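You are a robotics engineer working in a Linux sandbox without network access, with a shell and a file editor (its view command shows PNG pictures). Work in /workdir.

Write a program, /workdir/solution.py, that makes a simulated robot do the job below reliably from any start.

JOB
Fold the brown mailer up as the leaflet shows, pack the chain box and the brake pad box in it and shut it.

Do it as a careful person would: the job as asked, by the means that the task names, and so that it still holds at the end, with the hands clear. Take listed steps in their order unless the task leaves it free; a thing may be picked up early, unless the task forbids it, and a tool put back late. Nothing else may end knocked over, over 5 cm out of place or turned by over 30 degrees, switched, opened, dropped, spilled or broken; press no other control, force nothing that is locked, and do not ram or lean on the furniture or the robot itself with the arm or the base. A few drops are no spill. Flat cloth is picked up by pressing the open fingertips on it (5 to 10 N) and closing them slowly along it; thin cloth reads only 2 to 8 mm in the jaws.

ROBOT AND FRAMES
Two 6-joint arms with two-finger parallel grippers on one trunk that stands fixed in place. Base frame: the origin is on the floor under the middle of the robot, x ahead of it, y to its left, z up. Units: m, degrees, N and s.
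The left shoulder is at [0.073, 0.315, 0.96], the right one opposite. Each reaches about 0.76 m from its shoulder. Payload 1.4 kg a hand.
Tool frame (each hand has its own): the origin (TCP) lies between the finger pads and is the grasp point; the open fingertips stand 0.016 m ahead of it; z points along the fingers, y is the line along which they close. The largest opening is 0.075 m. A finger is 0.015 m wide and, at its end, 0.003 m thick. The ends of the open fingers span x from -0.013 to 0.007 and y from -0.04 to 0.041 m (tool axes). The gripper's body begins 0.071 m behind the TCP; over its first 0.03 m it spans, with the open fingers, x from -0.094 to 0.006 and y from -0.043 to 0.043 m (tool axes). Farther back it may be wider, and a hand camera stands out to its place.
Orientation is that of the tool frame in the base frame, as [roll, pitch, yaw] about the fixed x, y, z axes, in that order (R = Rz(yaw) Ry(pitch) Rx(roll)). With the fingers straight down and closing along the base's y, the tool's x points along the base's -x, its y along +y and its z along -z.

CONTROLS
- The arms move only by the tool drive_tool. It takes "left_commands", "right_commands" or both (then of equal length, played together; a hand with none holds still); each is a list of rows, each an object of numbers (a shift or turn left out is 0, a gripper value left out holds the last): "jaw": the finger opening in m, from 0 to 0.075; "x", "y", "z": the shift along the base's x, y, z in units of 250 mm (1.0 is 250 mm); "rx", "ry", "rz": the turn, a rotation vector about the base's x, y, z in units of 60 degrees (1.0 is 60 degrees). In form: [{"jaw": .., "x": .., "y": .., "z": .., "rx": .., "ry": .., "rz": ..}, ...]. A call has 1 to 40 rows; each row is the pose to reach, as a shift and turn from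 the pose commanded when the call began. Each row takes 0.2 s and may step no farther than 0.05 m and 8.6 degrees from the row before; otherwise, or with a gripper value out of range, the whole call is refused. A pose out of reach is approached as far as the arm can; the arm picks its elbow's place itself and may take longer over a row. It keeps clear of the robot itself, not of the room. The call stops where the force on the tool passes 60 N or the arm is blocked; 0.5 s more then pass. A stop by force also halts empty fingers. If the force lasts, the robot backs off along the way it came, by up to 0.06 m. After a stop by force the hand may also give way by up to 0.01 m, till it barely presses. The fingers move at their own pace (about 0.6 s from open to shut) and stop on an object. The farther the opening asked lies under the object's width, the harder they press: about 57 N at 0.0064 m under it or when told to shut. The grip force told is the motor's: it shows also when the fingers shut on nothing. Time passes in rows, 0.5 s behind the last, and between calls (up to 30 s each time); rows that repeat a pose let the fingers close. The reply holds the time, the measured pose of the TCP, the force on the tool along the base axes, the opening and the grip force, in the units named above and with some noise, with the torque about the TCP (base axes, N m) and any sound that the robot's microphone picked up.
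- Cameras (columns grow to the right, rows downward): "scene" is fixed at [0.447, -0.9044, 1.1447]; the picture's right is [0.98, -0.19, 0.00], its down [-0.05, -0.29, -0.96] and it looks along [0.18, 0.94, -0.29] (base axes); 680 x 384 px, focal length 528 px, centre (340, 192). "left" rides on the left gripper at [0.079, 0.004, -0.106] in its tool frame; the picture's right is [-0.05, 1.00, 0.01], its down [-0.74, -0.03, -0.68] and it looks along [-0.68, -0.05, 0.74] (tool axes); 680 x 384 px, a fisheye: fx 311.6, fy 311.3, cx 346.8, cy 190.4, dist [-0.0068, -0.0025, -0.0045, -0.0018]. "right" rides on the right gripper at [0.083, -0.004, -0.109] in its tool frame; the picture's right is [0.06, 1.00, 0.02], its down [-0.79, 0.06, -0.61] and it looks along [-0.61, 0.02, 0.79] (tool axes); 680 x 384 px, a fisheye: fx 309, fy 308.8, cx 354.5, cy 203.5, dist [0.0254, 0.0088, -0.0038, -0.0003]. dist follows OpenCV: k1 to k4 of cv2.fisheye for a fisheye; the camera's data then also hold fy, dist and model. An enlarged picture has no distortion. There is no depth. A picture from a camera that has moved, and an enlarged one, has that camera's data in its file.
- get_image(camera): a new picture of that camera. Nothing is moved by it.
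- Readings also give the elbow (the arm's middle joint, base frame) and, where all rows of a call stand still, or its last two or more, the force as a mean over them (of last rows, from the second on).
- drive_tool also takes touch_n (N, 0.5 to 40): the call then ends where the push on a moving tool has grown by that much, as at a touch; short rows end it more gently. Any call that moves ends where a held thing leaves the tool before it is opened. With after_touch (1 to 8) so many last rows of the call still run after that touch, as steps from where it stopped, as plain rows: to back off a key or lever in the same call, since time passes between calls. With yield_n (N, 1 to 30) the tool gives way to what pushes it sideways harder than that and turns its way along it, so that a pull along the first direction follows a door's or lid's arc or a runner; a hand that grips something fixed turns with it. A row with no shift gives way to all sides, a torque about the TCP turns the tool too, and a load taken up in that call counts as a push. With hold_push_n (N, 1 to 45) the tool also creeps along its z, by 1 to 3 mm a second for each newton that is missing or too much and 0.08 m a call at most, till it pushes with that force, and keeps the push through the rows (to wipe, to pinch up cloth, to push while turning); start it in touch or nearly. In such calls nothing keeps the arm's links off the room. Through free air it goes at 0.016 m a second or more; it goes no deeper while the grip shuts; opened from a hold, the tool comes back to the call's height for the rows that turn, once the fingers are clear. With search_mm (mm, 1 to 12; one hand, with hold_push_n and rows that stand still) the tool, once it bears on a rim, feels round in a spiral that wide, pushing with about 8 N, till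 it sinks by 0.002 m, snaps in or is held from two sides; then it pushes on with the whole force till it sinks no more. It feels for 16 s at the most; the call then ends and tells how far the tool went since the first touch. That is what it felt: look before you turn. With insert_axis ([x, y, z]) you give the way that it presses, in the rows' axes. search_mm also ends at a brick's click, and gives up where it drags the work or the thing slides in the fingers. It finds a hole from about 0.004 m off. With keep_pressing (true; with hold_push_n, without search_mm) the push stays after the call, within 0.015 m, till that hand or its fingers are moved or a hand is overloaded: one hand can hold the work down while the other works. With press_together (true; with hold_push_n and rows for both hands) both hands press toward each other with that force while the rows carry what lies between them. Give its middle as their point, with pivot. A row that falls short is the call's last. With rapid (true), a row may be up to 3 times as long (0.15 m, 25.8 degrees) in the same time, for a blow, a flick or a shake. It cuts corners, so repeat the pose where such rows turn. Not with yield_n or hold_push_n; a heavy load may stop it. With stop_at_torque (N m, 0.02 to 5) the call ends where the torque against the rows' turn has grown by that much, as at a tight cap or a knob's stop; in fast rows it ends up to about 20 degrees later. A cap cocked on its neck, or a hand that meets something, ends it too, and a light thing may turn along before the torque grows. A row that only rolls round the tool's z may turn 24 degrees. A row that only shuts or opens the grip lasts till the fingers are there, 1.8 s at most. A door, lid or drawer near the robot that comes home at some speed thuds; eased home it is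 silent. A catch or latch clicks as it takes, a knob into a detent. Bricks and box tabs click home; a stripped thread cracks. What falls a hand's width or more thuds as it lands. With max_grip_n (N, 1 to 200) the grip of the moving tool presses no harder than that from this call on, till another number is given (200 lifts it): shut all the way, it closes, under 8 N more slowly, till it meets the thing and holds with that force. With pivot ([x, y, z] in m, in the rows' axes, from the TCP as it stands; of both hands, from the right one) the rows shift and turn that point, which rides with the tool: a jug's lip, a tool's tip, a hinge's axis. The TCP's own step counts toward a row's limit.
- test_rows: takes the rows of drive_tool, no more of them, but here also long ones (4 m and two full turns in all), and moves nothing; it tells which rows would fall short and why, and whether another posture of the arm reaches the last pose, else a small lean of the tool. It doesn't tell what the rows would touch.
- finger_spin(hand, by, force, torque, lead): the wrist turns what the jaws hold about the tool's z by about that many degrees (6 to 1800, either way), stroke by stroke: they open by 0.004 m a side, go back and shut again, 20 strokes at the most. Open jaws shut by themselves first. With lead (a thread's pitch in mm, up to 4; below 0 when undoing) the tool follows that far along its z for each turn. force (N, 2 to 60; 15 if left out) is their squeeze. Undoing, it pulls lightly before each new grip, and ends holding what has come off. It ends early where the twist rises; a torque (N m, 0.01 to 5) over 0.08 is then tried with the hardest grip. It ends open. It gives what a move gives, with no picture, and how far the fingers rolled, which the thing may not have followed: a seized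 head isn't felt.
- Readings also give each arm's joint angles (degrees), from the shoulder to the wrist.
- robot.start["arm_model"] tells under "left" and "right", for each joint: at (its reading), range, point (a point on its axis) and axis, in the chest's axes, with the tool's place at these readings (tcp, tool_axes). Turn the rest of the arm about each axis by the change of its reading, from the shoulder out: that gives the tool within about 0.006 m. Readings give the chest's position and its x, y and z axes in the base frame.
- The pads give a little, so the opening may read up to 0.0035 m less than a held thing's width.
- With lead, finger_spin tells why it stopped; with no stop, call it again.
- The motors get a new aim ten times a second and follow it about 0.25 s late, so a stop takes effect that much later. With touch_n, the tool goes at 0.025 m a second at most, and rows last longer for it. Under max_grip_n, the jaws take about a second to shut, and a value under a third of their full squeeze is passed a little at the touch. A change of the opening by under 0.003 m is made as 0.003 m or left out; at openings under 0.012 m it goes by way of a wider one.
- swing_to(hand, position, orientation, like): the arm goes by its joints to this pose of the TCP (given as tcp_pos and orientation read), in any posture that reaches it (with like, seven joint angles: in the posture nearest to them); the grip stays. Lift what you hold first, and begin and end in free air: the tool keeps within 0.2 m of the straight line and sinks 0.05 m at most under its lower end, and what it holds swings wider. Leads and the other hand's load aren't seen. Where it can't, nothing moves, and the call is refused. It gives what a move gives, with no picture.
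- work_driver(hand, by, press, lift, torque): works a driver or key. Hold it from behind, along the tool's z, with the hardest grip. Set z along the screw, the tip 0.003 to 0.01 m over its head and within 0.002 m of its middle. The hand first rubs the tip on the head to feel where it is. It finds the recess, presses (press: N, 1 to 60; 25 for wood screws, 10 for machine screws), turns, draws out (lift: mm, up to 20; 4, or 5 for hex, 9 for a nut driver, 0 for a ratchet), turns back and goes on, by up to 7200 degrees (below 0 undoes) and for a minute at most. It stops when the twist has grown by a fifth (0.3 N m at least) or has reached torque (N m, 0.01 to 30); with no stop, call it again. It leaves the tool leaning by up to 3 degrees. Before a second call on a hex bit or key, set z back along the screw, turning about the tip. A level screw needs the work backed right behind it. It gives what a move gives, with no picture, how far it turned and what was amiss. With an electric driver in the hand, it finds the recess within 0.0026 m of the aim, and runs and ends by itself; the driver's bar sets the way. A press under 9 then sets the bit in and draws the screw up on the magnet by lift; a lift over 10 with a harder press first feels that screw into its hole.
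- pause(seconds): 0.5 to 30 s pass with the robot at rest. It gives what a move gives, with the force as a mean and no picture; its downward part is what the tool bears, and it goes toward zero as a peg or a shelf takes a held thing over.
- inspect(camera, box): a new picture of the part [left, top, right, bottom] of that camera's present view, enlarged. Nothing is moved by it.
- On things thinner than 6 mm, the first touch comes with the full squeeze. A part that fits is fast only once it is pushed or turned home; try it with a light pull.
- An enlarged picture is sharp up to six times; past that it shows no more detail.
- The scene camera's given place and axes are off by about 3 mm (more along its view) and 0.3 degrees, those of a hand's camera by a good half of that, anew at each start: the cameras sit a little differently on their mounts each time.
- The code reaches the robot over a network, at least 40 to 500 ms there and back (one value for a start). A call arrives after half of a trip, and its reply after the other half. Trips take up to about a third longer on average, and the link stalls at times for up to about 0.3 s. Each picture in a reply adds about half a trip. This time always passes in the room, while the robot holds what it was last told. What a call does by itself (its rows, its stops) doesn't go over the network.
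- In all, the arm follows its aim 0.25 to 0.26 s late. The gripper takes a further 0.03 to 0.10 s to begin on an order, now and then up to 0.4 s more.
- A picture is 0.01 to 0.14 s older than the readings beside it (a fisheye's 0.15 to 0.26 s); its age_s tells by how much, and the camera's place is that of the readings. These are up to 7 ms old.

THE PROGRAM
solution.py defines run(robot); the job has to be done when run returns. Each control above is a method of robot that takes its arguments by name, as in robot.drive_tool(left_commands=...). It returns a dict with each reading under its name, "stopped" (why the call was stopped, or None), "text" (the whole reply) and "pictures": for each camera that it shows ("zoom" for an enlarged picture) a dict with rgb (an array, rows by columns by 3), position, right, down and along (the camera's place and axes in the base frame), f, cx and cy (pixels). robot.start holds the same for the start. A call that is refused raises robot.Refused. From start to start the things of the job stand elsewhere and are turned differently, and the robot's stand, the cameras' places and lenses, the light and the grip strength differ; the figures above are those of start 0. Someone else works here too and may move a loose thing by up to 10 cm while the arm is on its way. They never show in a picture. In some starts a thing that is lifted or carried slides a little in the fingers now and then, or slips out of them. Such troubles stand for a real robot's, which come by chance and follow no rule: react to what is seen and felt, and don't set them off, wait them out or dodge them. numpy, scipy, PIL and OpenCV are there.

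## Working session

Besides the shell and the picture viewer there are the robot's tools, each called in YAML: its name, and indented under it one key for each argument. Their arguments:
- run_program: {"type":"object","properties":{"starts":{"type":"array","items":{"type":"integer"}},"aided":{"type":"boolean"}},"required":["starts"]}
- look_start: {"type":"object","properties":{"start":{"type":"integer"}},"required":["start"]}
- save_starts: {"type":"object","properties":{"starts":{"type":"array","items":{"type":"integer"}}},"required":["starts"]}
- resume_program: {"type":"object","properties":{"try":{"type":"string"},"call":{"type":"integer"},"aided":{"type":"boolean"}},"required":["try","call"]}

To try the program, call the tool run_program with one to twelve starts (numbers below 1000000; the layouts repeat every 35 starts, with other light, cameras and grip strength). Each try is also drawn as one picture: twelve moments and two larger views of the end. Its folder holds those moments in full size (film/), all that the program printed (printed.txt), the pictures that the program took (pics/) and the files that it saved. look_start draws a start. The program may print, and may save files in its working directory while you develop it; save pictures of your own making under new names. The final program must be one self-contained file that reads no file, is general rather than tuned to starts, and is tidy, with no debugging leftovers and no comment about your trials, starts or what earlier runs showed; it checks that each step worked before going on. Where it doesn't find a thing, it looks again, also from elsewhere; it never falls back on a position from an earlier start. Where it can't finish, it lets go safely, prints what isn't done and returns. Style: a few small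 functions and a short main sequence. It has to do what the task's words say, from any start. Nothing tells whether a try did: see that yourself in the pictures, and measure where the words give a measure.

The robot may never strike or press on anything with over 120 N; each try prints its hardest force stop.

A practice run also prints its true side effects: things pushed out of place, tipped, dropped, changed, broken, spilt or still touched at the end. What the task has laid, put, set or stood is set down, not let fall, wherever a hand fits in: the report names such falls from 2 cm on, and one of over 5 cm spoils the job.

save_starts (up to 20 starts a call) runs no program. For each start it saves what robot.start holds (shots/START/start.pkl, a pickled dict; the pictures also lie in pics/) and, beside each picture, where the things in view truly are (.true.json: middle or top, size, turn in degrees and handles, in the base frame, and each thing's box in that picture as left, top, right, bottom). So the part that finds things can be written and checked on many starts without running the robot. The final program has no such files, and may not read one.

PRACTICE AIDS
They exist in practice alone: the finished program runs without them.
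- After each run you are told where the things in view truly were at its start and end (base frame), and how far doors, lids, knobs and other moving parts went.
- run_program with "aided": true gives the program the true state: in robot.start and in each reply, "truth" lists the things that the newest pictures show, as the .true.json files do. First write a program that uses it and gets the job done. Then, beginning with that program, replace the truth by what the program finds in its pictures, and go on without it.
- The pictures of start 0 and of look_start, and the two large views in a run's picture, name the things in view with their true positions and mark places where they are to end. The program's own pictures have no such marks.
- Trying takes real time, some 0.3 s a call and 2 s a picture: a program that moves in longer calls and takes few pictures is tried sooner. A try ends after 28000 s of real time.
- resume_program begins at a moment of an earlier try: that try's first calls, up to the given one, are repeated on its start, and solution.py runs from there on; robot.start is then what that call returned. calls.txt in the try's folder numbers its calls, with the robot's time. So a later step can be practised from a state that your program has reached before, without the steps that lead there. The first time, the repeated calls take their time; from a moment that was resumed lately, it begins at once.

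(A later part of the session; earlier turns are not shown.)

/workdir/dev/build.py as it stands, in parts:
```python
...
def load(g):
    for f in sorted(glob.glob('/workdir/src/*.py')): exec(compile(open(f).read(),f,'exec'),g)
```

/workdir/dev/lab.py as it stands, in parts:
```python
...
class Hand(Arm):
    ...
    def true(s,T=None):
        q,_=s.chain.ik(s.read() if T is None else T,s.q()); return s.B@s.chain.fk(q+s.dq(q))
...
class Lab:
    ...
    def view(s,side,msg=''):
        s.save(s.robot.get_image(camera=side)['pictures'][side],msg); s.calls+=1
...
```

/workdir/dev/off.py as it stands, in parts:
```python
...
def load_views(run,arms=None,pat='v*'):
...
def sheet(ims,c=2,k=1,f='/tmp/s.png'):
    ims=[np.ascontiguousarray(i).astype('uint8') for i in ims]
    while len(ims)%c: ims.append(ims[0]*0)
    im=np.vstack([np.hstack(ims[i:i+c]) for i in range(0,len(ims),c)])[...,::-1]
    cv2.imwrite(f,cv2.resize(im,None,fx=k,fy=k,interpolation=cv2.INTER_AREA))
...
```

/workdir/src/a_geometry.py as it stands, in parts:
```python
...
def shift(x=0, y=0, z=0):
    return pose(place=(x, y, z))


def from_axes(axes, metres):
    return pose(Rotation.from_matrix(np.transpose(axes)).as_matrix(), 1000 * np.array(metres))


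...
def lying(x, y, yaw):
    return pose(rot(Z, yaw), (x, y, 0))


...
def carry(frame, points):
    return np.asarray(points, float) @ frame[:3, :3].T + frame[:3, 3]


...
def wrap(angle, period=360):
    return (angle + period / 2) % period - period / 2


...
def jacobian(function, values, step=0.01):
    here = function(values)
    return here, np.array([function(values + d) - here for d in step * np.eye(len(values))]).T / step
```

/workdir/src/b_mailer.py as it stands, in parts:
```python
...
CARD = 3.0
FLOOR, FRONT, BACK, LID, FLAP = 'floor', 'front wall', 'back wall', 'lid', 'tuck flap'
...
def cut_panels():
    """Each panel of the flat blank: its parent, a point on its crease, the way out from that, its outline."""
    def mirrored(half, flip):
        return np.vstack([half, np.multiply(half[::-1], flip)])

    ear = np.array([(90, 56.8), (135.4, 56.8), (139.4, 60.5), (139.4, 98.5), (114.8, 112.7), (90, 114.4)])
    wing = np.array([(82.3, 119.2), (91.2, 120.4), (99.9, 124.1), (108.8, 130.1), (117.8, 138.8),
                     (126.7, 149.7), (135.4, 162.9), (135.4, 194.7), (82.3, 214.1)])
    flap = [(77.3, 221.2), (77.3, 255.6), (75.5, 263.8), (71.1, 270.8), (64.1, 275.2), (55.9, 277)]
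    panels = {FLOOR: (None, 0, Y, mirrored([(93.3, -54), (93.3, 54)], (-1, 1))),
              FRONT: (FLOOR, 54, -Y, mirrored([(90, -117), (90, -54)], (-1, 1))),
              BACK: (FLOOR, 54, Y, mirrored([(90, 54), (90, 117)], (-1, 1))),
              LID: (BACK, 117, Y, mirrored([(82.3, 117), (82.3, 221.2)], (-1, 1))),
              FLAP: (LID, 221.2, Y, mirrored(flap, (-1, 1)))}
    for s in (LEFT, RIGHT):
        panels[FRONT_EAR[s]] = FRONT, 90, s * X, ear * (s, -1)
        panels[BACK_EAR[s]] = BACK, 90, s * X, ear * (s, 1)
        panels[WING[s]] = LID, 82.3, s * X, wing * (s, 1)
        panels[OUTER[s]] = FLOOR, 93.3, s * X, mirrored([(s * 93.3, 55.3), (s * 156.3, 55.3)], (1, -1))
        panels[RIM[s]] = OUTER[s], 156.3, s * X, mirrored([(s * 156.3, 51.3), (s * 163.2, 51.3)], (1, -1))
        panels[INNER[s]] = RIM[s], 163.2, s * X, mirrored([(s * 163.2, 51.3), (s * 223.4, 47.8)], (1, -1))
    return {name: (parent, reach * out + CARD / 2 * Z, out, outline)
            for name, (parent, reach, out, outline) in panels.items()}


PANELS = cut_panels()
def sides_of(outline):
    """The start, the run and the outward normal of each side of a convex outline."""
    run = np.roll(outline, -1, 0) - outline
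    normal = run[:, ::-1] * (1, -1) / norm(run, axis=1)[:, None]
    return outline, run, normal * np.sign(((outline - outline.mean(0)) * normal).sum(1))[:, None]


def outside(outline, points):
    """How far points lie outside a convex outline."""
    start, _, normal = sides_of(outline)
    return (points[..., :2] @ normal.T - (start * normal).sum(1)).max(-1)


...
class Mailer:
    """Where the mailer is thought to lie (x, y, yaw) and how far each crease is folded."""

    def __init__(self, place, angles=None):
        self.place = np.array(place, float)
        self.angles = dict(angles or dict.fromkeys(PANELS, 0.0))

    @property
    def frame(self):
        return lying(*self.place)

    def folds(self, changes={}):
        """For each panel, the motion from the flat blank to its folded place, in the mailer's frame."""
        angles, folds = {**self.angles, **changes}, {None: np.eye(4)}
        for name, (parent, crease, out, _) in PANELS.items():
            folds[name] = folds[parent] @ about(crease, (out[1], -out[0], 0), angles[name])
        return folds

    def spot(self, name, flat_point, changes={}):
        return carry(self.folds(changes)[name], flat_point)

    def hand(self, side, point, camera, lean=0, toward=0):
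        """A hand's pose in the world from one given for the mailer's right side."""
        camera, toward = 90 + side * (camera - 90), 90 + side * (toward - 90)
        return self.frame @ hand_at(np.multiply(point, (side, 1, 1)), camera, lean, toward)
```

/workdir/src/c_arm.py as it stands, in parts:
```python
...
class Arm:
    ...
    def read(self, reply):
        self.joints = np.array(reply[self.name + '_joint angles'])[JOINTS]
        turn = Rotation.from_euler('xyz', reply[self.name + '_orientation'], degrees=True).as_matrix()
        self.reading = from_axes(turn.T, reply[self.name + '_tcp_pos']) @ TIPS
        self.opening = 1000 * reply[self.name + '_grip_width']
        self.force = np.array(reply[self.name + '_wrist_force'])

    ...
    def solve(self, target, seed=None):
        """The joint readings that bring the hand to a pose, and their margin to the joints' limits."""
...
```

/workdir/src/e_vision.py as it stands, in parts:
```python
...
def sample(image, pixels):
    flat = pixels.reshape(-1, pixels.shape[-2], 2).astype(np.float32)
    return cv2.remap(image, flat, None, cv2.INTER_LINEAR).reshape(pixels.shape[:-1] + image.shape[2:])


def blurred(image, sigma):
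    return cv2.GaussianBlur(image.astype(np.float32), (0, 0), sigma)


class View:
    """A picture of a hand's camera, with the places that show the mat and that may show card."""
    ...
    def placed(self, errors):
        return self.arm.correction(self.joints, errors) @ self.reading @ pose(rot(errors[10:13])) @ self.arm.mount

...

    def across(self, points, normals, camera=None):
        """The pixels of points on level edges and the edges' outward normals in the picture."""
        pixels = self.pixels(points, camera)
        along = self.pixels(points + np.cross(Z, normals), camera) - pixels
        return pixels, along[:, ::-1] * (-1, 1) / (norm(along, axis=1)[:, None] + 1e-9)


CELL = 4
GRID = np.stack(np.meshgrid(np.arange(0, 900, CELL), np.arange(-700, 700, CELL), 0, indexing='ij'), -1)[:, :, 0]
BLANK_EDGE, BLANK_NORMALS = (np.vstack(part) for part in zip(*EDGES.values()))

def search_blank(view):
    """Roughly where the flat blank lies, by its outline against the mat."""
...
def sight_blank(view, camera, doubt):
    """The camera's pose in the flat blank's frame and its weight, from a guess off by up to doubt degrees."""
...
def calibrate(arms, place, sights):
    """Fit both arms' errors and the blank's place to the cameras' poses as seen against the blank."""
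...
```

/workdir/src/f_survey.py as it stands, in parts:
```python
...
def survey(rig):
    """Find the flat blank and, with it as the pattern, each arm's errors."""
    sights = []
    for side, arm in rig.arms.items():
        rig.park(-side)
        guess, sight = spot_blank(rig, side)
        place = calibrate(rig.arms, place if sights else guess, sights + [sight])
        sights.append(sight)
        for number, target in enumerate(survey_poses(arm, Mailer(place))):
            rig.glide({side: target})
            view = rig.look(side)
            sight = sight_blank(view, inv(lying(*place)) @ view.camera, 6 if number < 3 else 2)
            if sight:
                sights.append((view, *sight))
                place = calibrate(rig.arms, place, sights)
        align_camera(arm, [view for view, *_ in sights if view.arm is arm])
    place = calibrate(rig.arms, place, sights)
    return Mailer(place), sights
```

View /tmp/s.png

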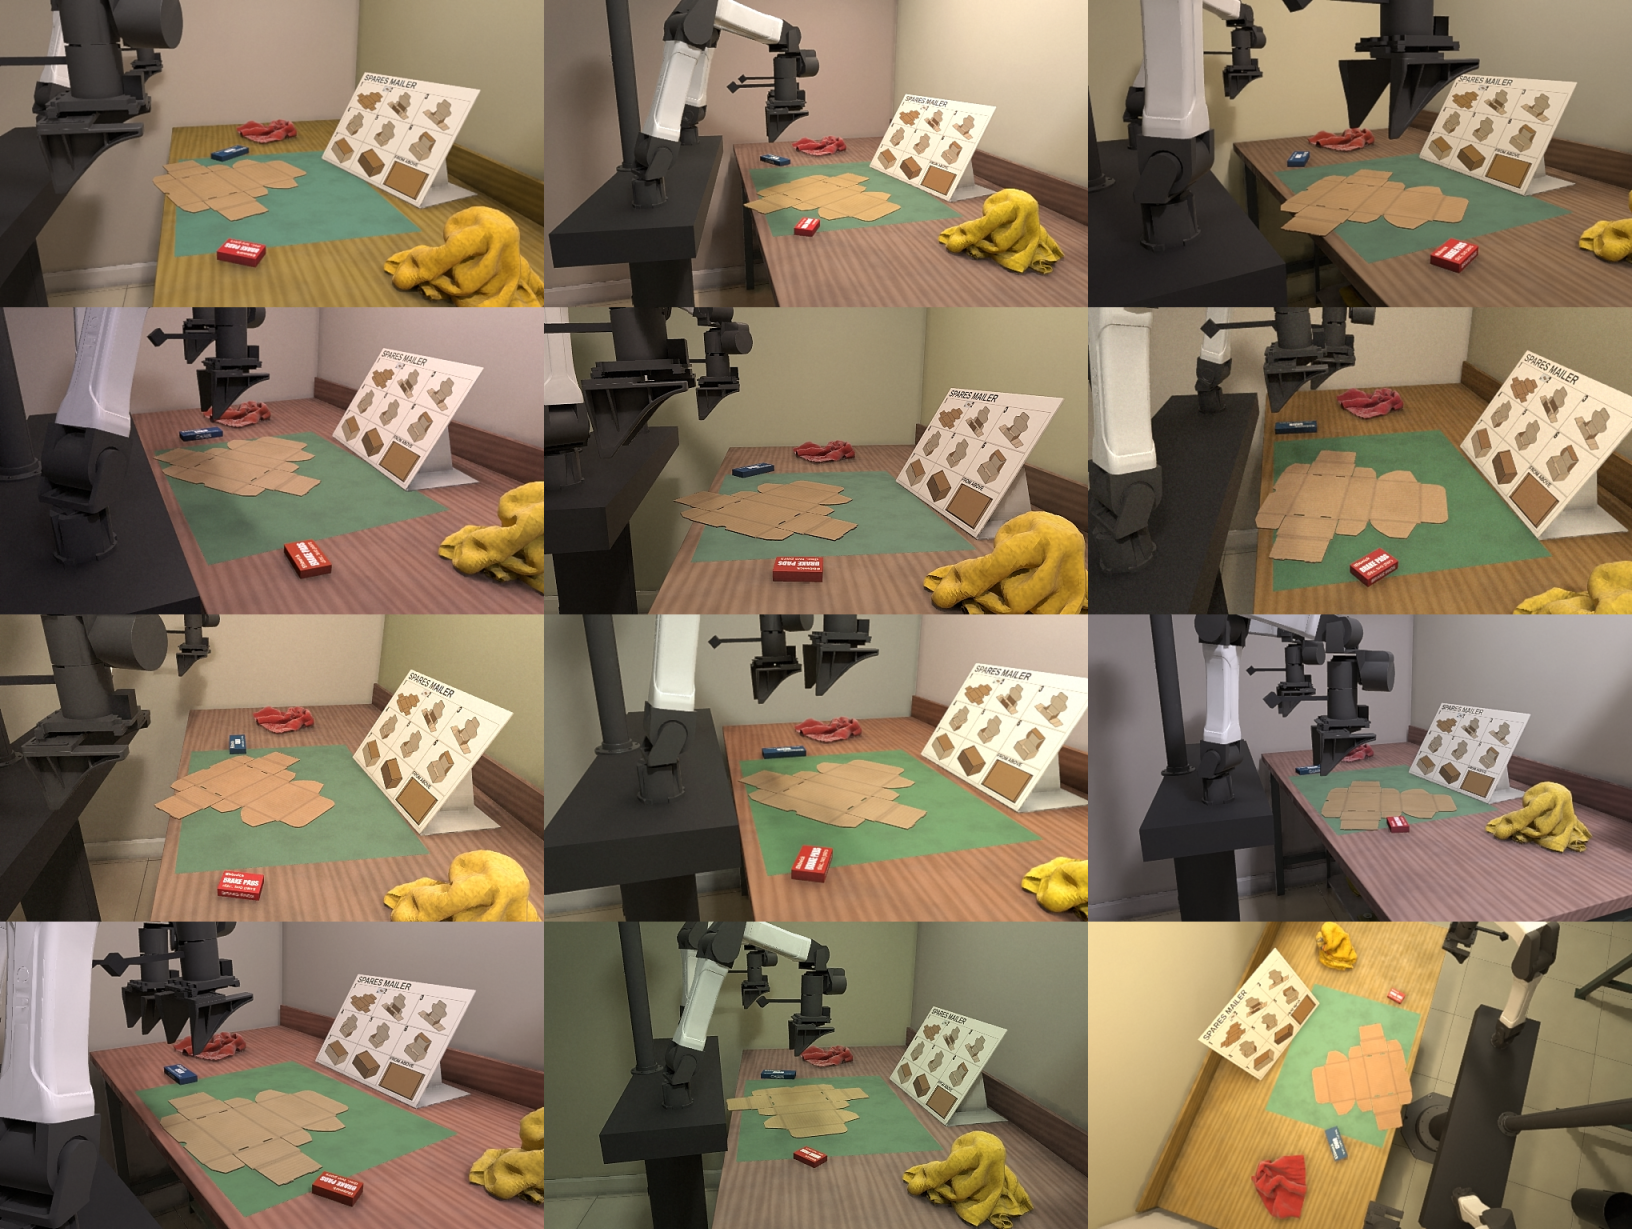

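```bash
cd /workdir/dev; cat > t.py <<'E'
from off import *
import json
def truth(s):
    T={}
    for f in glob.glob(f'/workdir/shots/{s}/pics/*.true.json'):
        d=json.load(open(f))
        for t in (d if isinstance(d,list) else d.get('things',d)): T[t['name']]=t
    return T
S={'chain box':[],'brake pad box':[],'mat':[],'card':[],'grey':[]};ims=[];M=[]
for s in range(35):
    st=pickle.load(open(f'/workdir/shots/{s}/start.pkl','rb'));T=truth(s);p=st['pictures']['scene']
    z0=T['brown mailer']['foot_top_z'][0]
    C=from_axes([p['right'],p['down'],p['along']],p['position'])
    def px(P):
        r=carry(inv(C),P);return r[...,:2]/np.maximum(r[...,2:],1)*p['f']+(p['cx']-.5,p['cy']-.5)
    im=blurred(p['rgb'],.7)+10
    G=np.stack(np.meshgrid(np.arange(0,1000,4),np.arange(-500,500,4),1000*z0,indexing='ij'),-1)[:,:,0]
    o=sample(im,px(G))+1e-3;t=np.log(o[...,0]/o[...,1]);ok=(o[...,1]>60)&(o[...,2]<o[...,1]*1.05)
    m=(ok&(t<np.percentile(t[ok],4)+.16)).astype('uint8');m=cv2.morphologyEx(m,cv2.MORPH_OPEN,np.ones((3,3)))
    P=G[m>0][:,:2];c=P[abs(P[:,1])<80]
    r=cv2.minAreaRect(P.astype('float32'));B=cv2.boxPoints(r)
    fr=[x for x in range(100,600) if outside(B,np.array([x,0.]))<0][0]
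    M.append((s,fr,int(c[:,0].max()),int(r[0][1]),int(wrap(r[2],90))))
print(M)
for n in('chain box','brake pad box'):
    a=np.array([truth(s)[n]['size'] for s in range(35)])*1000;print(n,a.min(0),a.max(0))
E
python t.py
```

```text
[(0, 398, 892, 105, 0), (1, 282, 772, -41, -3), (2, 286, 784, 133, 5), (3, 271, 780, 140, 6), (4, 365, 840, -14, -2), (5, 288, 776, 27, -3), (6, 219, 704, 71, 0), (7, 301, 804, -34, -5), (8, 353, 816, 69, 3), (9, 243, 732, 66, 3), (10, 230, 732, 55, 3), (11, 316, 832, -9, -5), (12, 346, 848, 99, 3), (13, 243, 736, 73, 2), (14, 219, 712, -86, -2), (15, 317, 936, 11, -9), (16, 193, 996, 59, 0), (17, 338, 840, 7, 0), (18, 301, 796, 2, 3), (19, 321, 820, 41, 3), (20, 247, 752, -39, 3), (21, 260, 752, -51, 0), (22, 283, 792, 68, -3), (23, 298, 772, -13, 4), (24, 347, 848, 24, -6), (25, 282, 784, 141, 2), (26, 346, 840, 57, 2), (27, 237, 740, 58, 3), (28, 244, 748, -95, -3), (29, 315, 808, -22, -5), (30, 243, 736, 74, -1), (31, 219, 728, -42, -6), (32, 344, 836, 135, 0), (33, 364, 860, -29, 1), (34, 327, 832, -23, 4)]
chain box [125.  52.  19.] [125.  52.  19.]
brake pad box [67. 44. 16.] [78. 52. 18.]
```

```bash
cd /workdir/dev; cat >> off.py <<'E'
import json
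def truth(s):
    T={}
    for f in glob.glob(f'/workdir/shots/{s}/pics/*.true.json'):
        d=json.load(open(f))
        for t in (d if isinstance(d,list) else d.get('things',d)): T[t['name']]=t
    return T
E
cat > t.py <<'E'
from off import *
S={};ims=[]
for s in range(35):
    st=pickle.load(open(f'/workdir/shots/{s}/start.pkl','rb'));T=truth(s)
    for cam,n in(('left','chain box'),('right','brake pad box')):
        p=st['pictures'][cam];im=blurred(p['rgb'],1.5)+10
        d=json.load(open(f'/workdir/shots/{s}/pics/000_{cam}.true.json'));d={t['name']:t for t in (d if isinstance(d,list) else d['things'])}
        rg,bg=np.log(im[...,0]/im[...,1]),np.log(im[...,2]/im[...,1])
        S.setdefault('grey',[]).append([np.median(a[350:,250:450]) for a in(rg,bg,im[...,1])])
        if n not in d: continue
        l,t,r,b=[int(max(v,0)) for v in [v for k,v in d[n].items() if 'box' in k][0]]
        sc=(bg-rg if cam=='left' else rg);sub=sc[t:b,l:r]
        if sub.size<300: continue
        k=sub>=np.percentile(sub,70)
        S.setdefault(n,[]).append([np.median(a[t:b,l:r][k]) for a in(rg,bg,im[...,1])])
        o=np.ones(rg.shape,bool);o[max(t-25,0):b+25,max(l-25,0):r+25]=0
        S.setdefault('rest '+cam,[]).append([np.percentile(a[o],99.5) for a in(rg,bg,im[...,1])])
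        ims.append(cv2.resize(p['rgb'][max(t-15,0):b+15,max(l-15,0):r+15],(120,100)))
for k,v in S.items(): print(k,len(v));print(np.percentile(v,[0,10,50,90,100],axis=0).T)
sheet(ims,10)
E
python t.py
```

```text
Traceback (most recent call last):
  File "/workdir/dev/t.py", line 11, in <module>
    l,t,r,b=[int(max(v,0)) for v in [v for k,v in d[n].items() if 'box' in k][0]]
                                    ~~~~~~~~~~~~~~~~~~~~~~~~~~~~~~~~~~~~~~~~~^^^
IndexError: list index out of range
```

View /tmp/s.png

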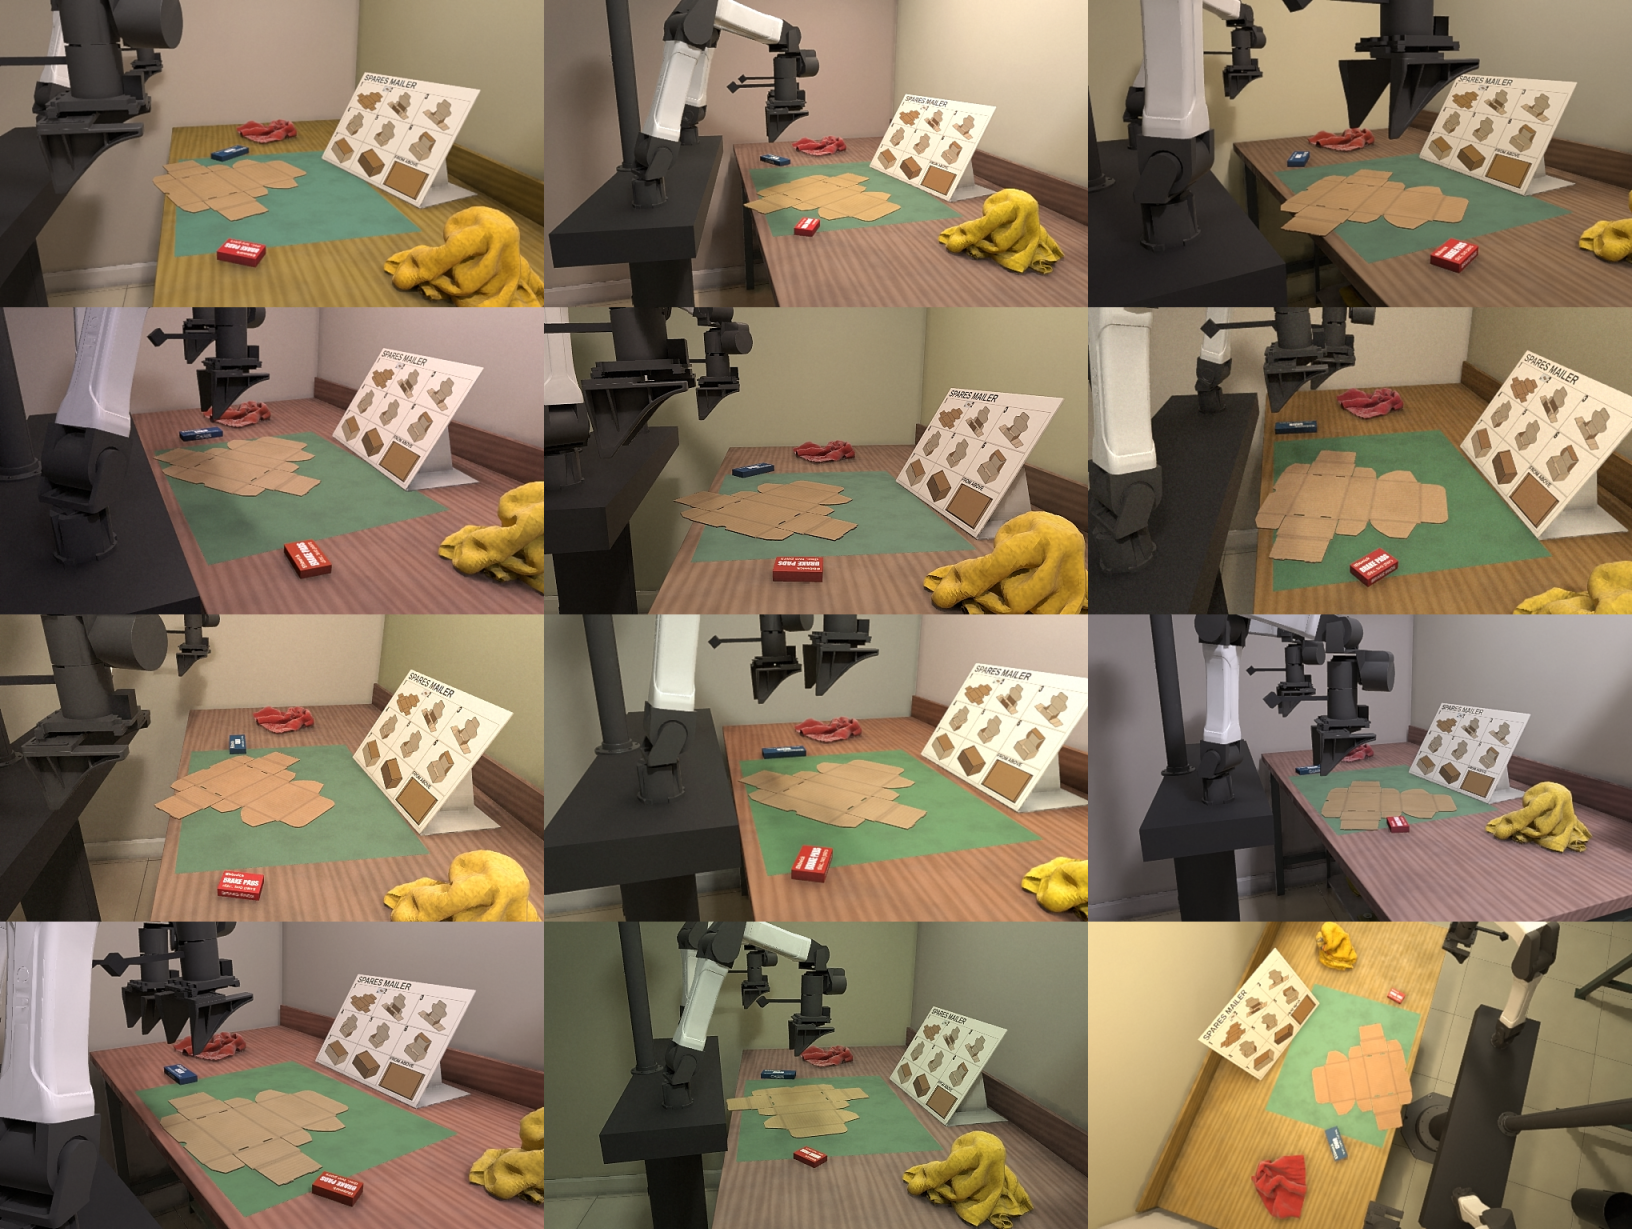

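```bash
cd /workdir/dev; rm /tmp/s.png; python -c "
from off import *
print(truth(3)['chain box'])"; sed -i "s/if 'box' in k\]/if isinstance(v,list) and len(v)==4]/" t.py; python t.py
```

```text
{'name': 'chain box', 'centre': [0.318, 0.404, 0.756], 'size': [0.125, 0.052, 0.019], 'yaw': 24.0, 'tilt': 0, 'foot_top_z': [0.747, 0.766], 'box': [447, -36, 528, 83]}Traceback (most recent call last):
  File "/workdir/dev/t.py", line 11, in <module>
    l,t,r,b=[int(max(v,0)) for v in [v for k,v in d[n].items() if isinstance(v,list) and len(v)==4][0]]
                                    ~~~~~~~~~~~~~~~~~~~~~~~~~~~~~~~~~~~~~~~~~~~~~~~~~~~~~~~~~~~~~~~^^^
IndexError: list index out of range
```

```bash
cd /workdir/dev; sed -i "s/if n not in d: continue/if 'box' not in d.get(n,{}): continue/" t.py; python t.py
```

```text
grey 70
[[-0.03  0.01  0.08  0.13  0.18]
 [-0.21 -0.17 -0.1  -0.04  0.02]
 [22.81 28.89 36.39 47.25 59.16]]
brake pad box 32
[[  0.41   0.63   0.71   0.86   0.99]
 [ -0.4   -0.31  -0.14  -0.01   0.08]
 [ 54.25  77.33  99.77 116.84 131.67]]
rest right 32
[[  0.16   0.35   0.57   0.75   0.89]
 [  0.01   0.02   0.03   0.07   0.22]
 [157.73 192.98 219.4  259.84 264.47]]
chain box 33
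[[ -0.32  -0.3   -0.21  -0.15  -0.11]
 [  0.02   0.14   0.17   0.25   0.32]
 [ 65.19  80.54  96.73 110.2  118.19]]
rest left 33
[[  0.69   0.73   0.84   0.93   1.05]
 [ -0.08  -0.     0.02   0.06   0.11]
 [168.46 191.69 210.26 240.45 248.73]]
```

View /tmp/s.png

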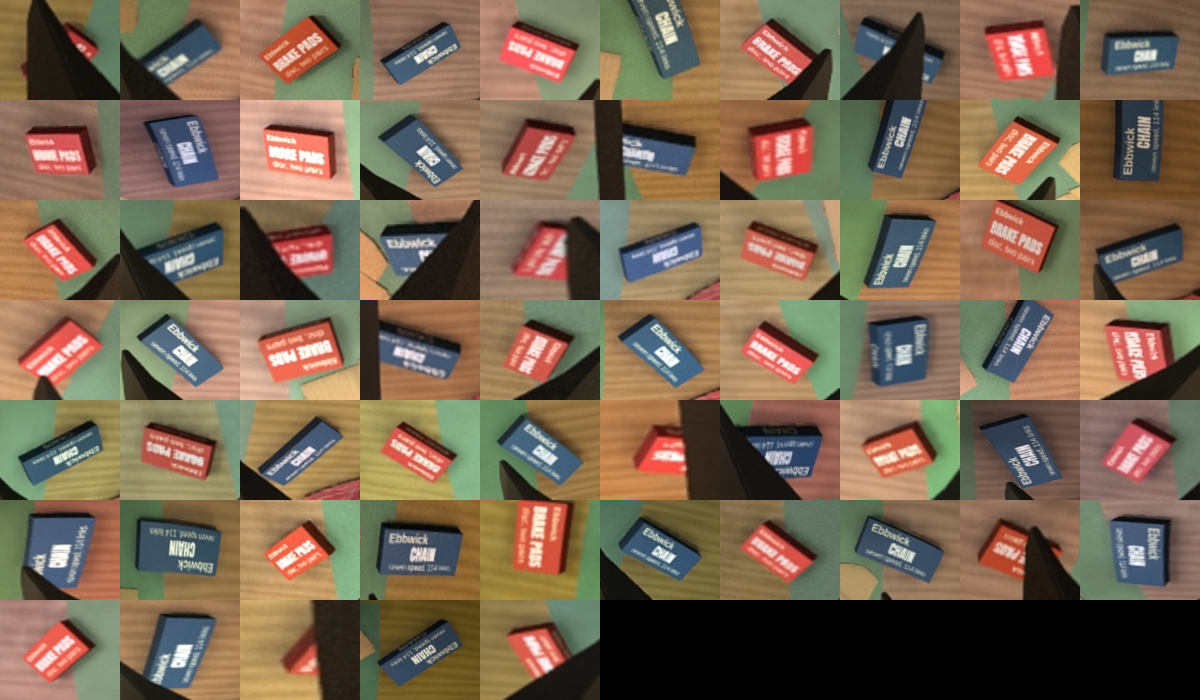

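```bash
cd /workdir; python - <<'E'
s=open('src/b_mailer.py').read()
s=s.replace("FLOOR: (None, 0, Y,","FLOOR: (None, -54, -Y,")
open('src/b_mailer.py','w').write(s)
s=open('src/e_vision.py').read()
s=s.replace("""CELL = 4
GRID = np.stack(np.meshgrid(np.arange(0, 900, CELL), np.arange(-700, 700, CELL), 0, indexing='ij'), -1)[:, :, 0]
""","""def level_grid(cell, height):
    return np.stack(np.meshgrid(np.arange(0, 1000, cell), np.arange(-700, 700, cell), height, indexing='ij'), -1)[:, :, 0]


def patches(mask, grid):
    \"\"\"The outlines of a mask's patches, as places on the grid.\"\"\"
    contours = cv2.findContours(np.uint8(mask), cv2.RETR_EXTERNAL, cv2.CHAIN_APPROX_NONE)[0]
    return [np.float32(grid[contour[:, 0, 1], contour[:, 0, 0], :2]) for contour in contours if len(contour) > 50]


CELL = 4
GRID = level_grid(CELL, 0)
""")
s=s.rstrip('\n')+'''


def find_mat(views):
    """The mat's corners."""
    votes = sum(sample(view.mat - view.card, view.pixels(GRID)) for view in views)
    outline = max(patches(blurred(votes > 0.5, 2) > 0.5, GRID), key=cv2.contourArea)
    return cv2.boxPoints(cv2.minAreaRect(outline)).astype(float)


CHAIN, PADS = 'chain box', 'brake pad box'
BOX_SIZE = {CHAIN: (125, 52, 19), PADS: (73, 48, 17)}


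def spot_box(view, name, floor=0):
    """Where a box lies (x, y, yaw): a patch of its size that keeps its shape over a wide range of tints."""
    grid = level_grid(2, floor + BOX_SIZE[name][2])
    pixels = view.pixels(grid)
    tint = sample((view.blueness + 0.3 if name == CHAIN else view.redness - 0.3) * (view.rgb.max(2) > 40), pixels)
    found = []
    for level in np.arange(0.05, tint.max(), 0.02):
        for outline in patches(tint > level, grid):
            centre, size, yaw = cv2.minAreaRect(outline)
            excess = np.subtract(sorted(size, reverse=True), BOX_SIZE[name][:2])
            if abs(excess).max() < 13 and cv2.contourArea(outline) > 0.8 * np.prod(size):
                found.append(np.r_[centre, yaw + 90 * (size[1] > size[0])])
    alike = max(([other for other in found if norm((other - one)[:2]) < 8] for one in found), key=len, default=[])
    return alike[len(alike) // 2] if len(alike) >= 3 else None


'''
open('src/e_vision.py','w').write(s)
E
cd dev; cat > t.py <<'E'
from off import *
import inspect
for s in range(35):
    st=pickle.load(open(f'/workdir/shots/{s}/start.pkl','rb'));T=truth(s);o=[]
    for side,n in((LEFT,CHAIN),(RIGHT,PADS)):
        a=Arm(st,side);p=st['pictures'][a.name];a.mat_tint=-.4;v=View(p,a)
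        v.camera=shift(z=-1000*T[n]['foot_top_z'][0])@from_axes([p['right'],p['down'],p['along']],p['position'])
        d=json.load(open(f'/workdir/shots/{s}/pics/000_{a.name}.true.json'));d={t['name']:t for t in (d if isinstance(d,list) else d['things'])}
        t0=time.time();b=spot_box(v,n);w=spot_box(v,CHAIN if n==PADS else PADS)
        o.append((f"{(b[:2]-1000*np.array(T[n]['centre'][:2])).round()} {wrap(b[2]-T[n]['yaw'],180):.0f}" if b is not None else f"none {d.get(n,{}).get('box')}")+(f' FALSE{w}' if w is not None else ''))
    print(s,*o,sep=' | ')
print(time.time()-t0)
for r in('016_start1','048_start36','048_start71'):
    print(len(glob.glob(f'/workdir/runs/{r}/v*.pkl')))
E
python t.py
```

```text
0 | none [274, 234, 280, 250] | none [430, 199, 487, 240] FALSE[516.61 301.36  37.87]
1 | none [433, 135, 509, 204] | [-3. 12.] -1
2 | [13. 13.] -4 FALSE[ 368.21 -194.11   61.39] | [-3. -5.] -1
3 | none [447, -36, 528, 83] FALSE[978. 474.  90.] | [0. 7.] 1
4 | none [215, 166, 306, 232] | none [374, 170, 415, 221]
5 | [ 2. -1.] -3 | [-1. 14.] -1
6 | [-19.   2.] 7 | [-9. 29.] -2
7 | [-14.  -9.] 1 | [-24.  -3.] 0
8 | none [266, 224, 315, 261] | none [477, 189, 514, 241]
9 | none [481, -38, 600, 100] FALSE[979. 336.  90.] | [-12. -10.] 0
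10 | none [476, -33, 573, 106] | [ -9. -16.] 3
11 | none [454, 141, 538, 199] | none [431, 164, 467, 198]
12 | none [188, 181, 246, 217] | none [388, 126, 418, 173]
13 | [-20.  -4.] 2 | [-14.  15.] 2
14 | [-0. 18.] -1 | [ 8. -3.] 1 FALSE[353.9  218.98 178.85]
15 | [ -8. -17.] 1 | none [371, 122, 449, 196]
16 | [ 22. -12.] -2 FALSE[969. 307.  90.] | [-9. -6.] 3 FALSE[388.5 279.5  45. ]
17 | none [251, 235, 314, 278] | [ 1. 12.] 4
18 | [-9.  4.] 4 | none [120, 136, 182, 198] FALSE[423.5 331.5  45. ]
19 | [  5. -20.] -2 | none None
20 | [-17.  -2.] 2 | none [170, 165, 211, 222] FALSE[306.76 319.46 156.16]
21 | [-17. -20.] 3 | [ 6. 23.] 1
22 | [7. 1.] 1 | [-4.  5.] 0
23 | [ -5. -41.] 1 FALSE[ 862.22 -101.99   93.18] | none [400, 250, 427, 281]
24 | none [484, 154, 566, 195] | [-27. -19.] -2 FALSE[509.19 320.26  83.16]
25 | [-12.  -5.] -1 FALSE[822.59 173.    54.78] | [602. -26.] -58
26 | [-11.  -1.] 0 | none None
27 | [-2. -8.] -1 FALSE[740.55 133.79  69.44] | [-6. 26.] 2
28 | [ -4. -25.] -2 | [-10.  -3.] -3 FALSE[389.1  221.41  83.99]
29 | [ 16. -22.] -3 | [-7.  4.] 2
30 | [11.  2.] 1 | none [374, 186, 442, 239]
31 | [  0. -10.] 1 | [ 9. 18.] -0
32 | [ 12. -11.] -1 | none None
33 | none [315, 244, 324, 264] | none [434, 201, 449, 234]
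34 | [-26. -12.] 2 | none [151, 155, 192, 199]
0.09977984428405762
20
20
20
```

```bash
cd /workdir; python - <<'E'
s=open('src/e_vision.py').read()
s=s.replace("""    found = []
    for level""","""    tint[norm(grid[..., :2] - view.camera[:2, 3], axis=-1) > 380] = 0
    found = []
    for level""")
s=s.rstrip('\n')+'''


SLABS = {name: np.array([[(*(start + part * run), z) for start, run, _ in zip(*sides_of(outline))
                          for part in np.arange(0, 1, 25 / norm(run))] for z in (0, CARD / 2, CARD)])
         for name, (*_, outline) in PANELS.items()}


def silhouette(view, outlines):
    """How much of each pixel is covered by these outlines in space."""
    shape = np.zeros(np.multiply(view.mat.shape, 2), np.uint8)
    ends = np.cumsum([len(outline) for outline in outlines])[:-1]
    for pixels in np.split(view.pixels(np.vstack(outlines)), ends):
        cv2.fillPoly(shape, [np.int32(32 * pixels + 8)], 255, shift=4)
    return cv2.resize(shape, None, fx=0.25, fy=0.25, interpolation=cv2.INTER_AREA) / np.float32(255)


def fit_mailer(mailer, views, doubts):
    """Fit the place and the doubtful creases to the mailer's silhouette against the mat.

    Returns the fitted mailer and the share of its silhouette that is still amiss.
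    """
    def trial(values):
        return Mailer(values[:3], mailer.mat, {**mailer.angles, **dict(zip(doubts, values[3:]))})

    def amiss(values, blur):
        guess = trial(values)
        outlines = [face for name, fold in guess.folds().items() for face in carry(guess.frame @ fold, SLABS[name])]
        return np.hstack([blurred(known * silhouette(view, outlines) - card, blur)[::blur, ::blur].ravel()
                          for view, (known, card) in zip(views, evidence)])

    evidence = [view.against(mailer.mat) for view in views]
    values = usual = np.r_[mailer.place, [mailer.angles[name] for name in doubts]]
    trust = np.r_[30, 30, 15, list(doubts.values())] ** -2.0
    for blur in (8, 8, 8, 4, 4, 4, 2, 2, 1, 1):
        miss, slope = jacobian(lambda v: amiss(v, blur), values, 1.5)
        values = values - np.linalg.solve(slope.T @ slope + np.diag(trust), slope.T @ miss + trust * (values - usual))
    return trial(values), (abs(amiss(values, 1)) > 0.8).sum() / (1 + sum(card.sum() for _, card in evidence))


'''
s=s.replace('''    def across(self''','''    def against(self, mat):
        """At half size, the pixels that tell whether card hides the mat, and those where it does."""
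        border = [(*(start + part * run), 0) for start, run, _ in zip(*sides_of(mat + 0.04 * (mat.mean(0) - mat)))
                  for part in np.arange(0, 1, 0.02)]
        card, bare = (cv2.resize(mask, None, fx=0.5, fy=0.5, interpolation=cv2.INTER_AREA) for mask in (self.card, self.mat))
        card *= silhouette(self, [border])
        return bare + card, card

    def across(self''')
open('src/e_vision.py','w').write(s)

s=open('src/b_mailer.py').read()
s=s.replace('''    def __init__(self, place, angles=None):
        self.place = np.array(place, float)''','''    def __init__(self, place, mat=None, angles=None):
        self.place, self.mat = np.array(place, float), mat''')
s=s.replace("Where the mailer is thought to lie (x, y, yaw) and how far each crease is folded.","Where the mailer is thought to lie (x, y, yaw), the mat under it and how far each crease is folded.")
open('src/b_mailer.py','w').write(s)
s=open('src/f_survey.py').read()
s=s.replace("return Mailer(place), sights","return Mailer(place, find_mat([view for view, *_ in sights])), sights")
open('src/f_survey.py','w').write(s)
E
cd dev; cat > t.py <<'E'
from off import *
for r in('016_start1','048_start36','048_start71','048_start106'):
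    arms,V=load_views(r);sights=[];place=None
    for v in V:
        if place is None: place=search_blank(v)
        v.camera=v.placed(v.arm.errors)
        s=sight_blank(v,inv(lying(*place))@v.camera,6)
        if s: sights.append((v,*s));place=calibrate(arms,place,sights)
    for v in V: v.camera=v.placed(v.arm.errors)
    mat=find_mat(V);print(r,len(sights),place,mat.round().tolist())
    E=[];t0=time.time()
    for v in V[::2]:
        m,bad=fit_mailer(Mailer(place+(25,-20,6),mat),[v],{BACK:20,FRONT:20});E.append(np.r_[m.place-place,m.angles[BACK],m.angles[FRONT],100*bad])
    print(np.array(E).T.round(1),(time.time()-t0)/10)
E
python t.py
```

```text
016_start1 20 [397.65 -26.18 -88.05] [[247.0, -327.0], [742.0, -360.0], [783.0, 249.0], [288.0, 282.0]]Traceback (most recent call last):
  File "/workdir/dev/t.py", line 13, in <module>
    m,bad=fit_mailer(Mailer(place+(25,-20,6),mat),[v],{BACK:20,FRONT:20});E.append(np.r_[m.place-place,m.angles[BACK],m.angles[FRONT],100*bad])
          ~~~~~~~~~~^^^^^^^^^^^^^^^^^^^^^^^^^^^^^^^^^^^^^^^^^^^^^^^^^^^^^
  File "/workdir/src/e_vision.py", line 214, in fit_mailer
    miss, slope = jacobian(lambda v: amiss(v, blur), values, 1.5)
                  ~~~~~~~~^^^^^^^^^^^^^^^^^^^^^^^^^^^^^^^^^^^^^^^
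  File "/workdir/src/a_geometry.py", line 81, in jacobian
    here = function(values)
  File "/workdir/src/e_vision.py", line 214, in <lambda>
    miss, slope = jacobian(lambda v: amiss(v, blur), values, 1.5)
                                     ~~~~~^^^^^^^^^
  File "/workdir/src/e_vision.py", line 206, in amiss
    outlines = [face for name, fold in guess.folds().items() for face in carry(guess.frame @ fold, SLABS[name])]
                                                                                                   ~~~~~^^^^^^
KeyError: None
```

```bash
cd /workdir; python - <<'E'
s=open('src/e_vision.py').read()
s=s.replace("""        outlines = [face for name, fold in guess.folds().items() for face in carry(guess.frame @ fold, SLABS[name])]
""","""        frame, folds = guess.frame, guess.folds()
        outlines = [face for name, slab in SLABS.items() for face in carry(frame @ folds[name], slab)]
""")
open('src/e_vision.py','w').write(s)
E
cd dev; python t.py
```

```text
016_start1 20 [397.65 -26.18 -88.05] [[247.0, -327.0], [742.0, -360.0], [783.0, 249.0], [288.0, 282.0]]
[[  3.1  -2.2  -1.6   1.6   1.7   0.4  14.5  24.2   0.3   0.2]
 [  1.3   0.5  -1.4   1.1   1.1  -0.3 -18.1 -14.6  -0.5   0.4]
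 [  0.1  -0.    0.2  -0.1  -0.    0.1   7.9  14.   -0.3   0.1]
 [  0.2   0.   -0.1   0.2  -0.1   0.1  -1.8  -3.    0.2   0.3]
 [  0.   -1.8   0.3   4.7  -3.2   0.   24.5  -7.   -3.6   5.5]
 [  1.3   0.    0.1   0.2   0.3   0.    3.9  10.5   0.1   3. ]] 0.09519023895263672
048_start36 20 [391.25 -28.91 -87.28] [[241.0, -337.0], [750.0, -367.0], [787.0, 266.0], [278.0, 296.0]]
[[  8.4  -6.6  -4.8  -4.8   1.1  -7.8  10.9  -0.3   4.9   1.4]
 [  4.7  -6.   -3.3  -2.5  10.4   4.  -23.   -9.6  13.   14.8]
 [  0.2   0.2   0.2  -0.3   0.    0.5   3.5   0.3  -0.2   0.4]
 [  0.8  -1.2  -0.8  -1.4  -2.6  -0.6  -2.6  -0.8   2.6   0.4]
 [  0.   -8.6  -6.4  -8.   -8.6   0.   24.    7.2   7.7  -1. ]
 [  1.9   0.    0.    0.4   1.    3.6   3.2   3.9   4.    1.1]] 0.0940084457397461
048_start71 0 [528. -16. -85.] [[257.0, 45.0], [842.0, -13.0], [871.0, 278.0], [286.0, 336.0]]
[[-56.4   0.3 -60.4 -33.8 -67.9 -37.5 -72.3 -80.5 -51.    2.6]
 [ 20.1  34.1 -45.   38.6  29.1  55.2 -44.4  -1.9  58.7  45.9]
 [ -2.   39.3   7.1  20.1  23.1  30.7   1.1  17.7  20.4  34.3]
 [ 12.3   0.    8.6   4.3 -13.1 -24.1  15.  -16.7  -5.7 -13.2]
 [  0.  -30.5 -17.3 -46.4  -7.6  18.8  49.3  23.   -6.8 -13.9]
 [  2.   43.7  48.1  16.2  30.   19.4  44.6  22.9   9.   10.7]] 0.09009022712707519
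048_start106 20 [398.14 -27.31 -88.06] [[246.0, -334.0], [744.0, -365.0], [781.0, 234.0], [284.0, 266.0]]
[[  5.2  -3.5  -0.7   3.4  -3.1  -1.   18.1   0.3  -0.1   0.6]
 [  5.7 -11.1  -4.4   5.5   4.1   1.1 -22.8  -1.6   2.2   3.6]
 [  0.1  -0.1   0.2  -0.    0.1   0.1  11.2  -0.    0.2  -0. ]
 [  0.4   1.4   0.3  -0.2   0.5   0.1  -3.1   0.6   0.7  -0.1]
 [  0.    4.4  -0.8  -1.6  11.2   0.   29.2  -1.4   6.6   1.4]
 [  2.    0.1   3.2   0.5   0.1   0.    4.6   0.    2.8   0.9]] 0.0896597146987915
```

```bash
cd /workdir; ls ck | head -30; cd dev; cat > t.py <<'E'
from off import *
import harness
from harness import *
np.set_printoptions(precision=1)
C=[pickle.load(open(f,'rb')) for f in glob.glob('/workdir/ck/*_66_*.pkl')]
for r in('016_start1','048_start36','048_start71','048_start106'):
    D=[pickle.load(open(f,'rb')) for f in sorted(glob.glob(f'/workdir/runs/{r}/v*.pkl'))]
    k,d,m,h=min(C,key=lambda c:norm(c[0][7:]-D[19]['hands'][1][2]))
    arms,V=load_views(r,d['arms']);V=V[:20];place=m.place
    mat=find_mat(V);print(r,place,mat.round().tolist())
    E=[];t0=time.time()
    for v in V[::2]:
        f,bad=fit_mailer(Mailer(place+(5,-5,2),mat),[v],{BACK:20})
        c=sight_blank(v,inv(m.frame)@v.camera,2)[0];P=carry(v.camera@inv(c),(0,50,0));o=v.camera[:3,3];P=o+(P-o)*o[2]/(o[2]-P[2])-carry(m.frame,(0,50,0))
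        E.append(np.r_[f.place-place,100*bad,P[:2]])
    print(np.array(E).T.round(1))
E
python t.py
```

```text
121_82_2891.pkl
149_91_2789.pkl
151_96_6900.pkl
152_97_1981.pkl
184_104_7717.pkl
208_121_3698.pkl
209_122_5965.pkl
218_124_9053.pkl
218_126_1961.pkl
221_123_1452.pkl
231_129_243.pkl
238_130_296.pkl
292_150_8402.pkl
309_158_2541.pkl
314_159_5080.pkl
316_173_8448.pkl
325_162_9451.pkl
327_163_2137.pkl
330_179_1331.pkl
331_163_7008.pkl
388_193_2355.pkl
388_195_1338.pkl
397_190_4041.pkl
408_202_9014.pkl
418_208_749.pkl
429_213_4881.pkl
436_214_1863.pkl
443_227_917.pkl
448_232_262.pkl
454_232_7084.pkl
016_start1 [395.7 -25.2 -88.1] [[246.0, -325.0], [739.0, -357.0], [778.0, 250.0], [285.0, 282.0]]
[[ 0.6  0.   0.  -0.3  0.5  0.4  0.5 -0.7  0.4  0.2]
 [ 0.5  0.5  0.7  0.5 -1.   0.   0.2  1.  -0.6  0. ]
 [ 0.  -0.1  0.1  0.   0.   0.1 -0.2  0.  -0.3  0.2]
 [ 1.2  0.   0.1  0.2  0.3  0.   0.   0.   0.1  2.8]
 [ 0.8  0.1  0.1 -0.2 -0.4  0.4  0.3 -1.   0.1  0.6]
 [ 0.2  0.   1.  -0.7 -1.5  0.  -0.5  0.6 -0.8  0.4]]
048_start36 [395.7 -25.2 -88.1] [[330.0, -389.0], [785.0, -428.0], [844.0, 255.0], [389.0, 294.0]]Traceback (most recent call last):
  File "/workdir/dev/t.py", line 14, in <module>
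    c=sight_blank(v,inv(m.frame)@v.camera,2)[0];P=carry(v.camera@inv(c),(0,50,0));o=v.camera[:3,3];P=o+(P-o)*o[2]/(o[2]-P[2])-carry(m.frame,(0,50,0))
      ~~~~~~~~~~~~~~~~~~~~~~~~~~~~~~~~~~~~~~^^^
TypeError: 'NoneType' object is not subscriptable
```

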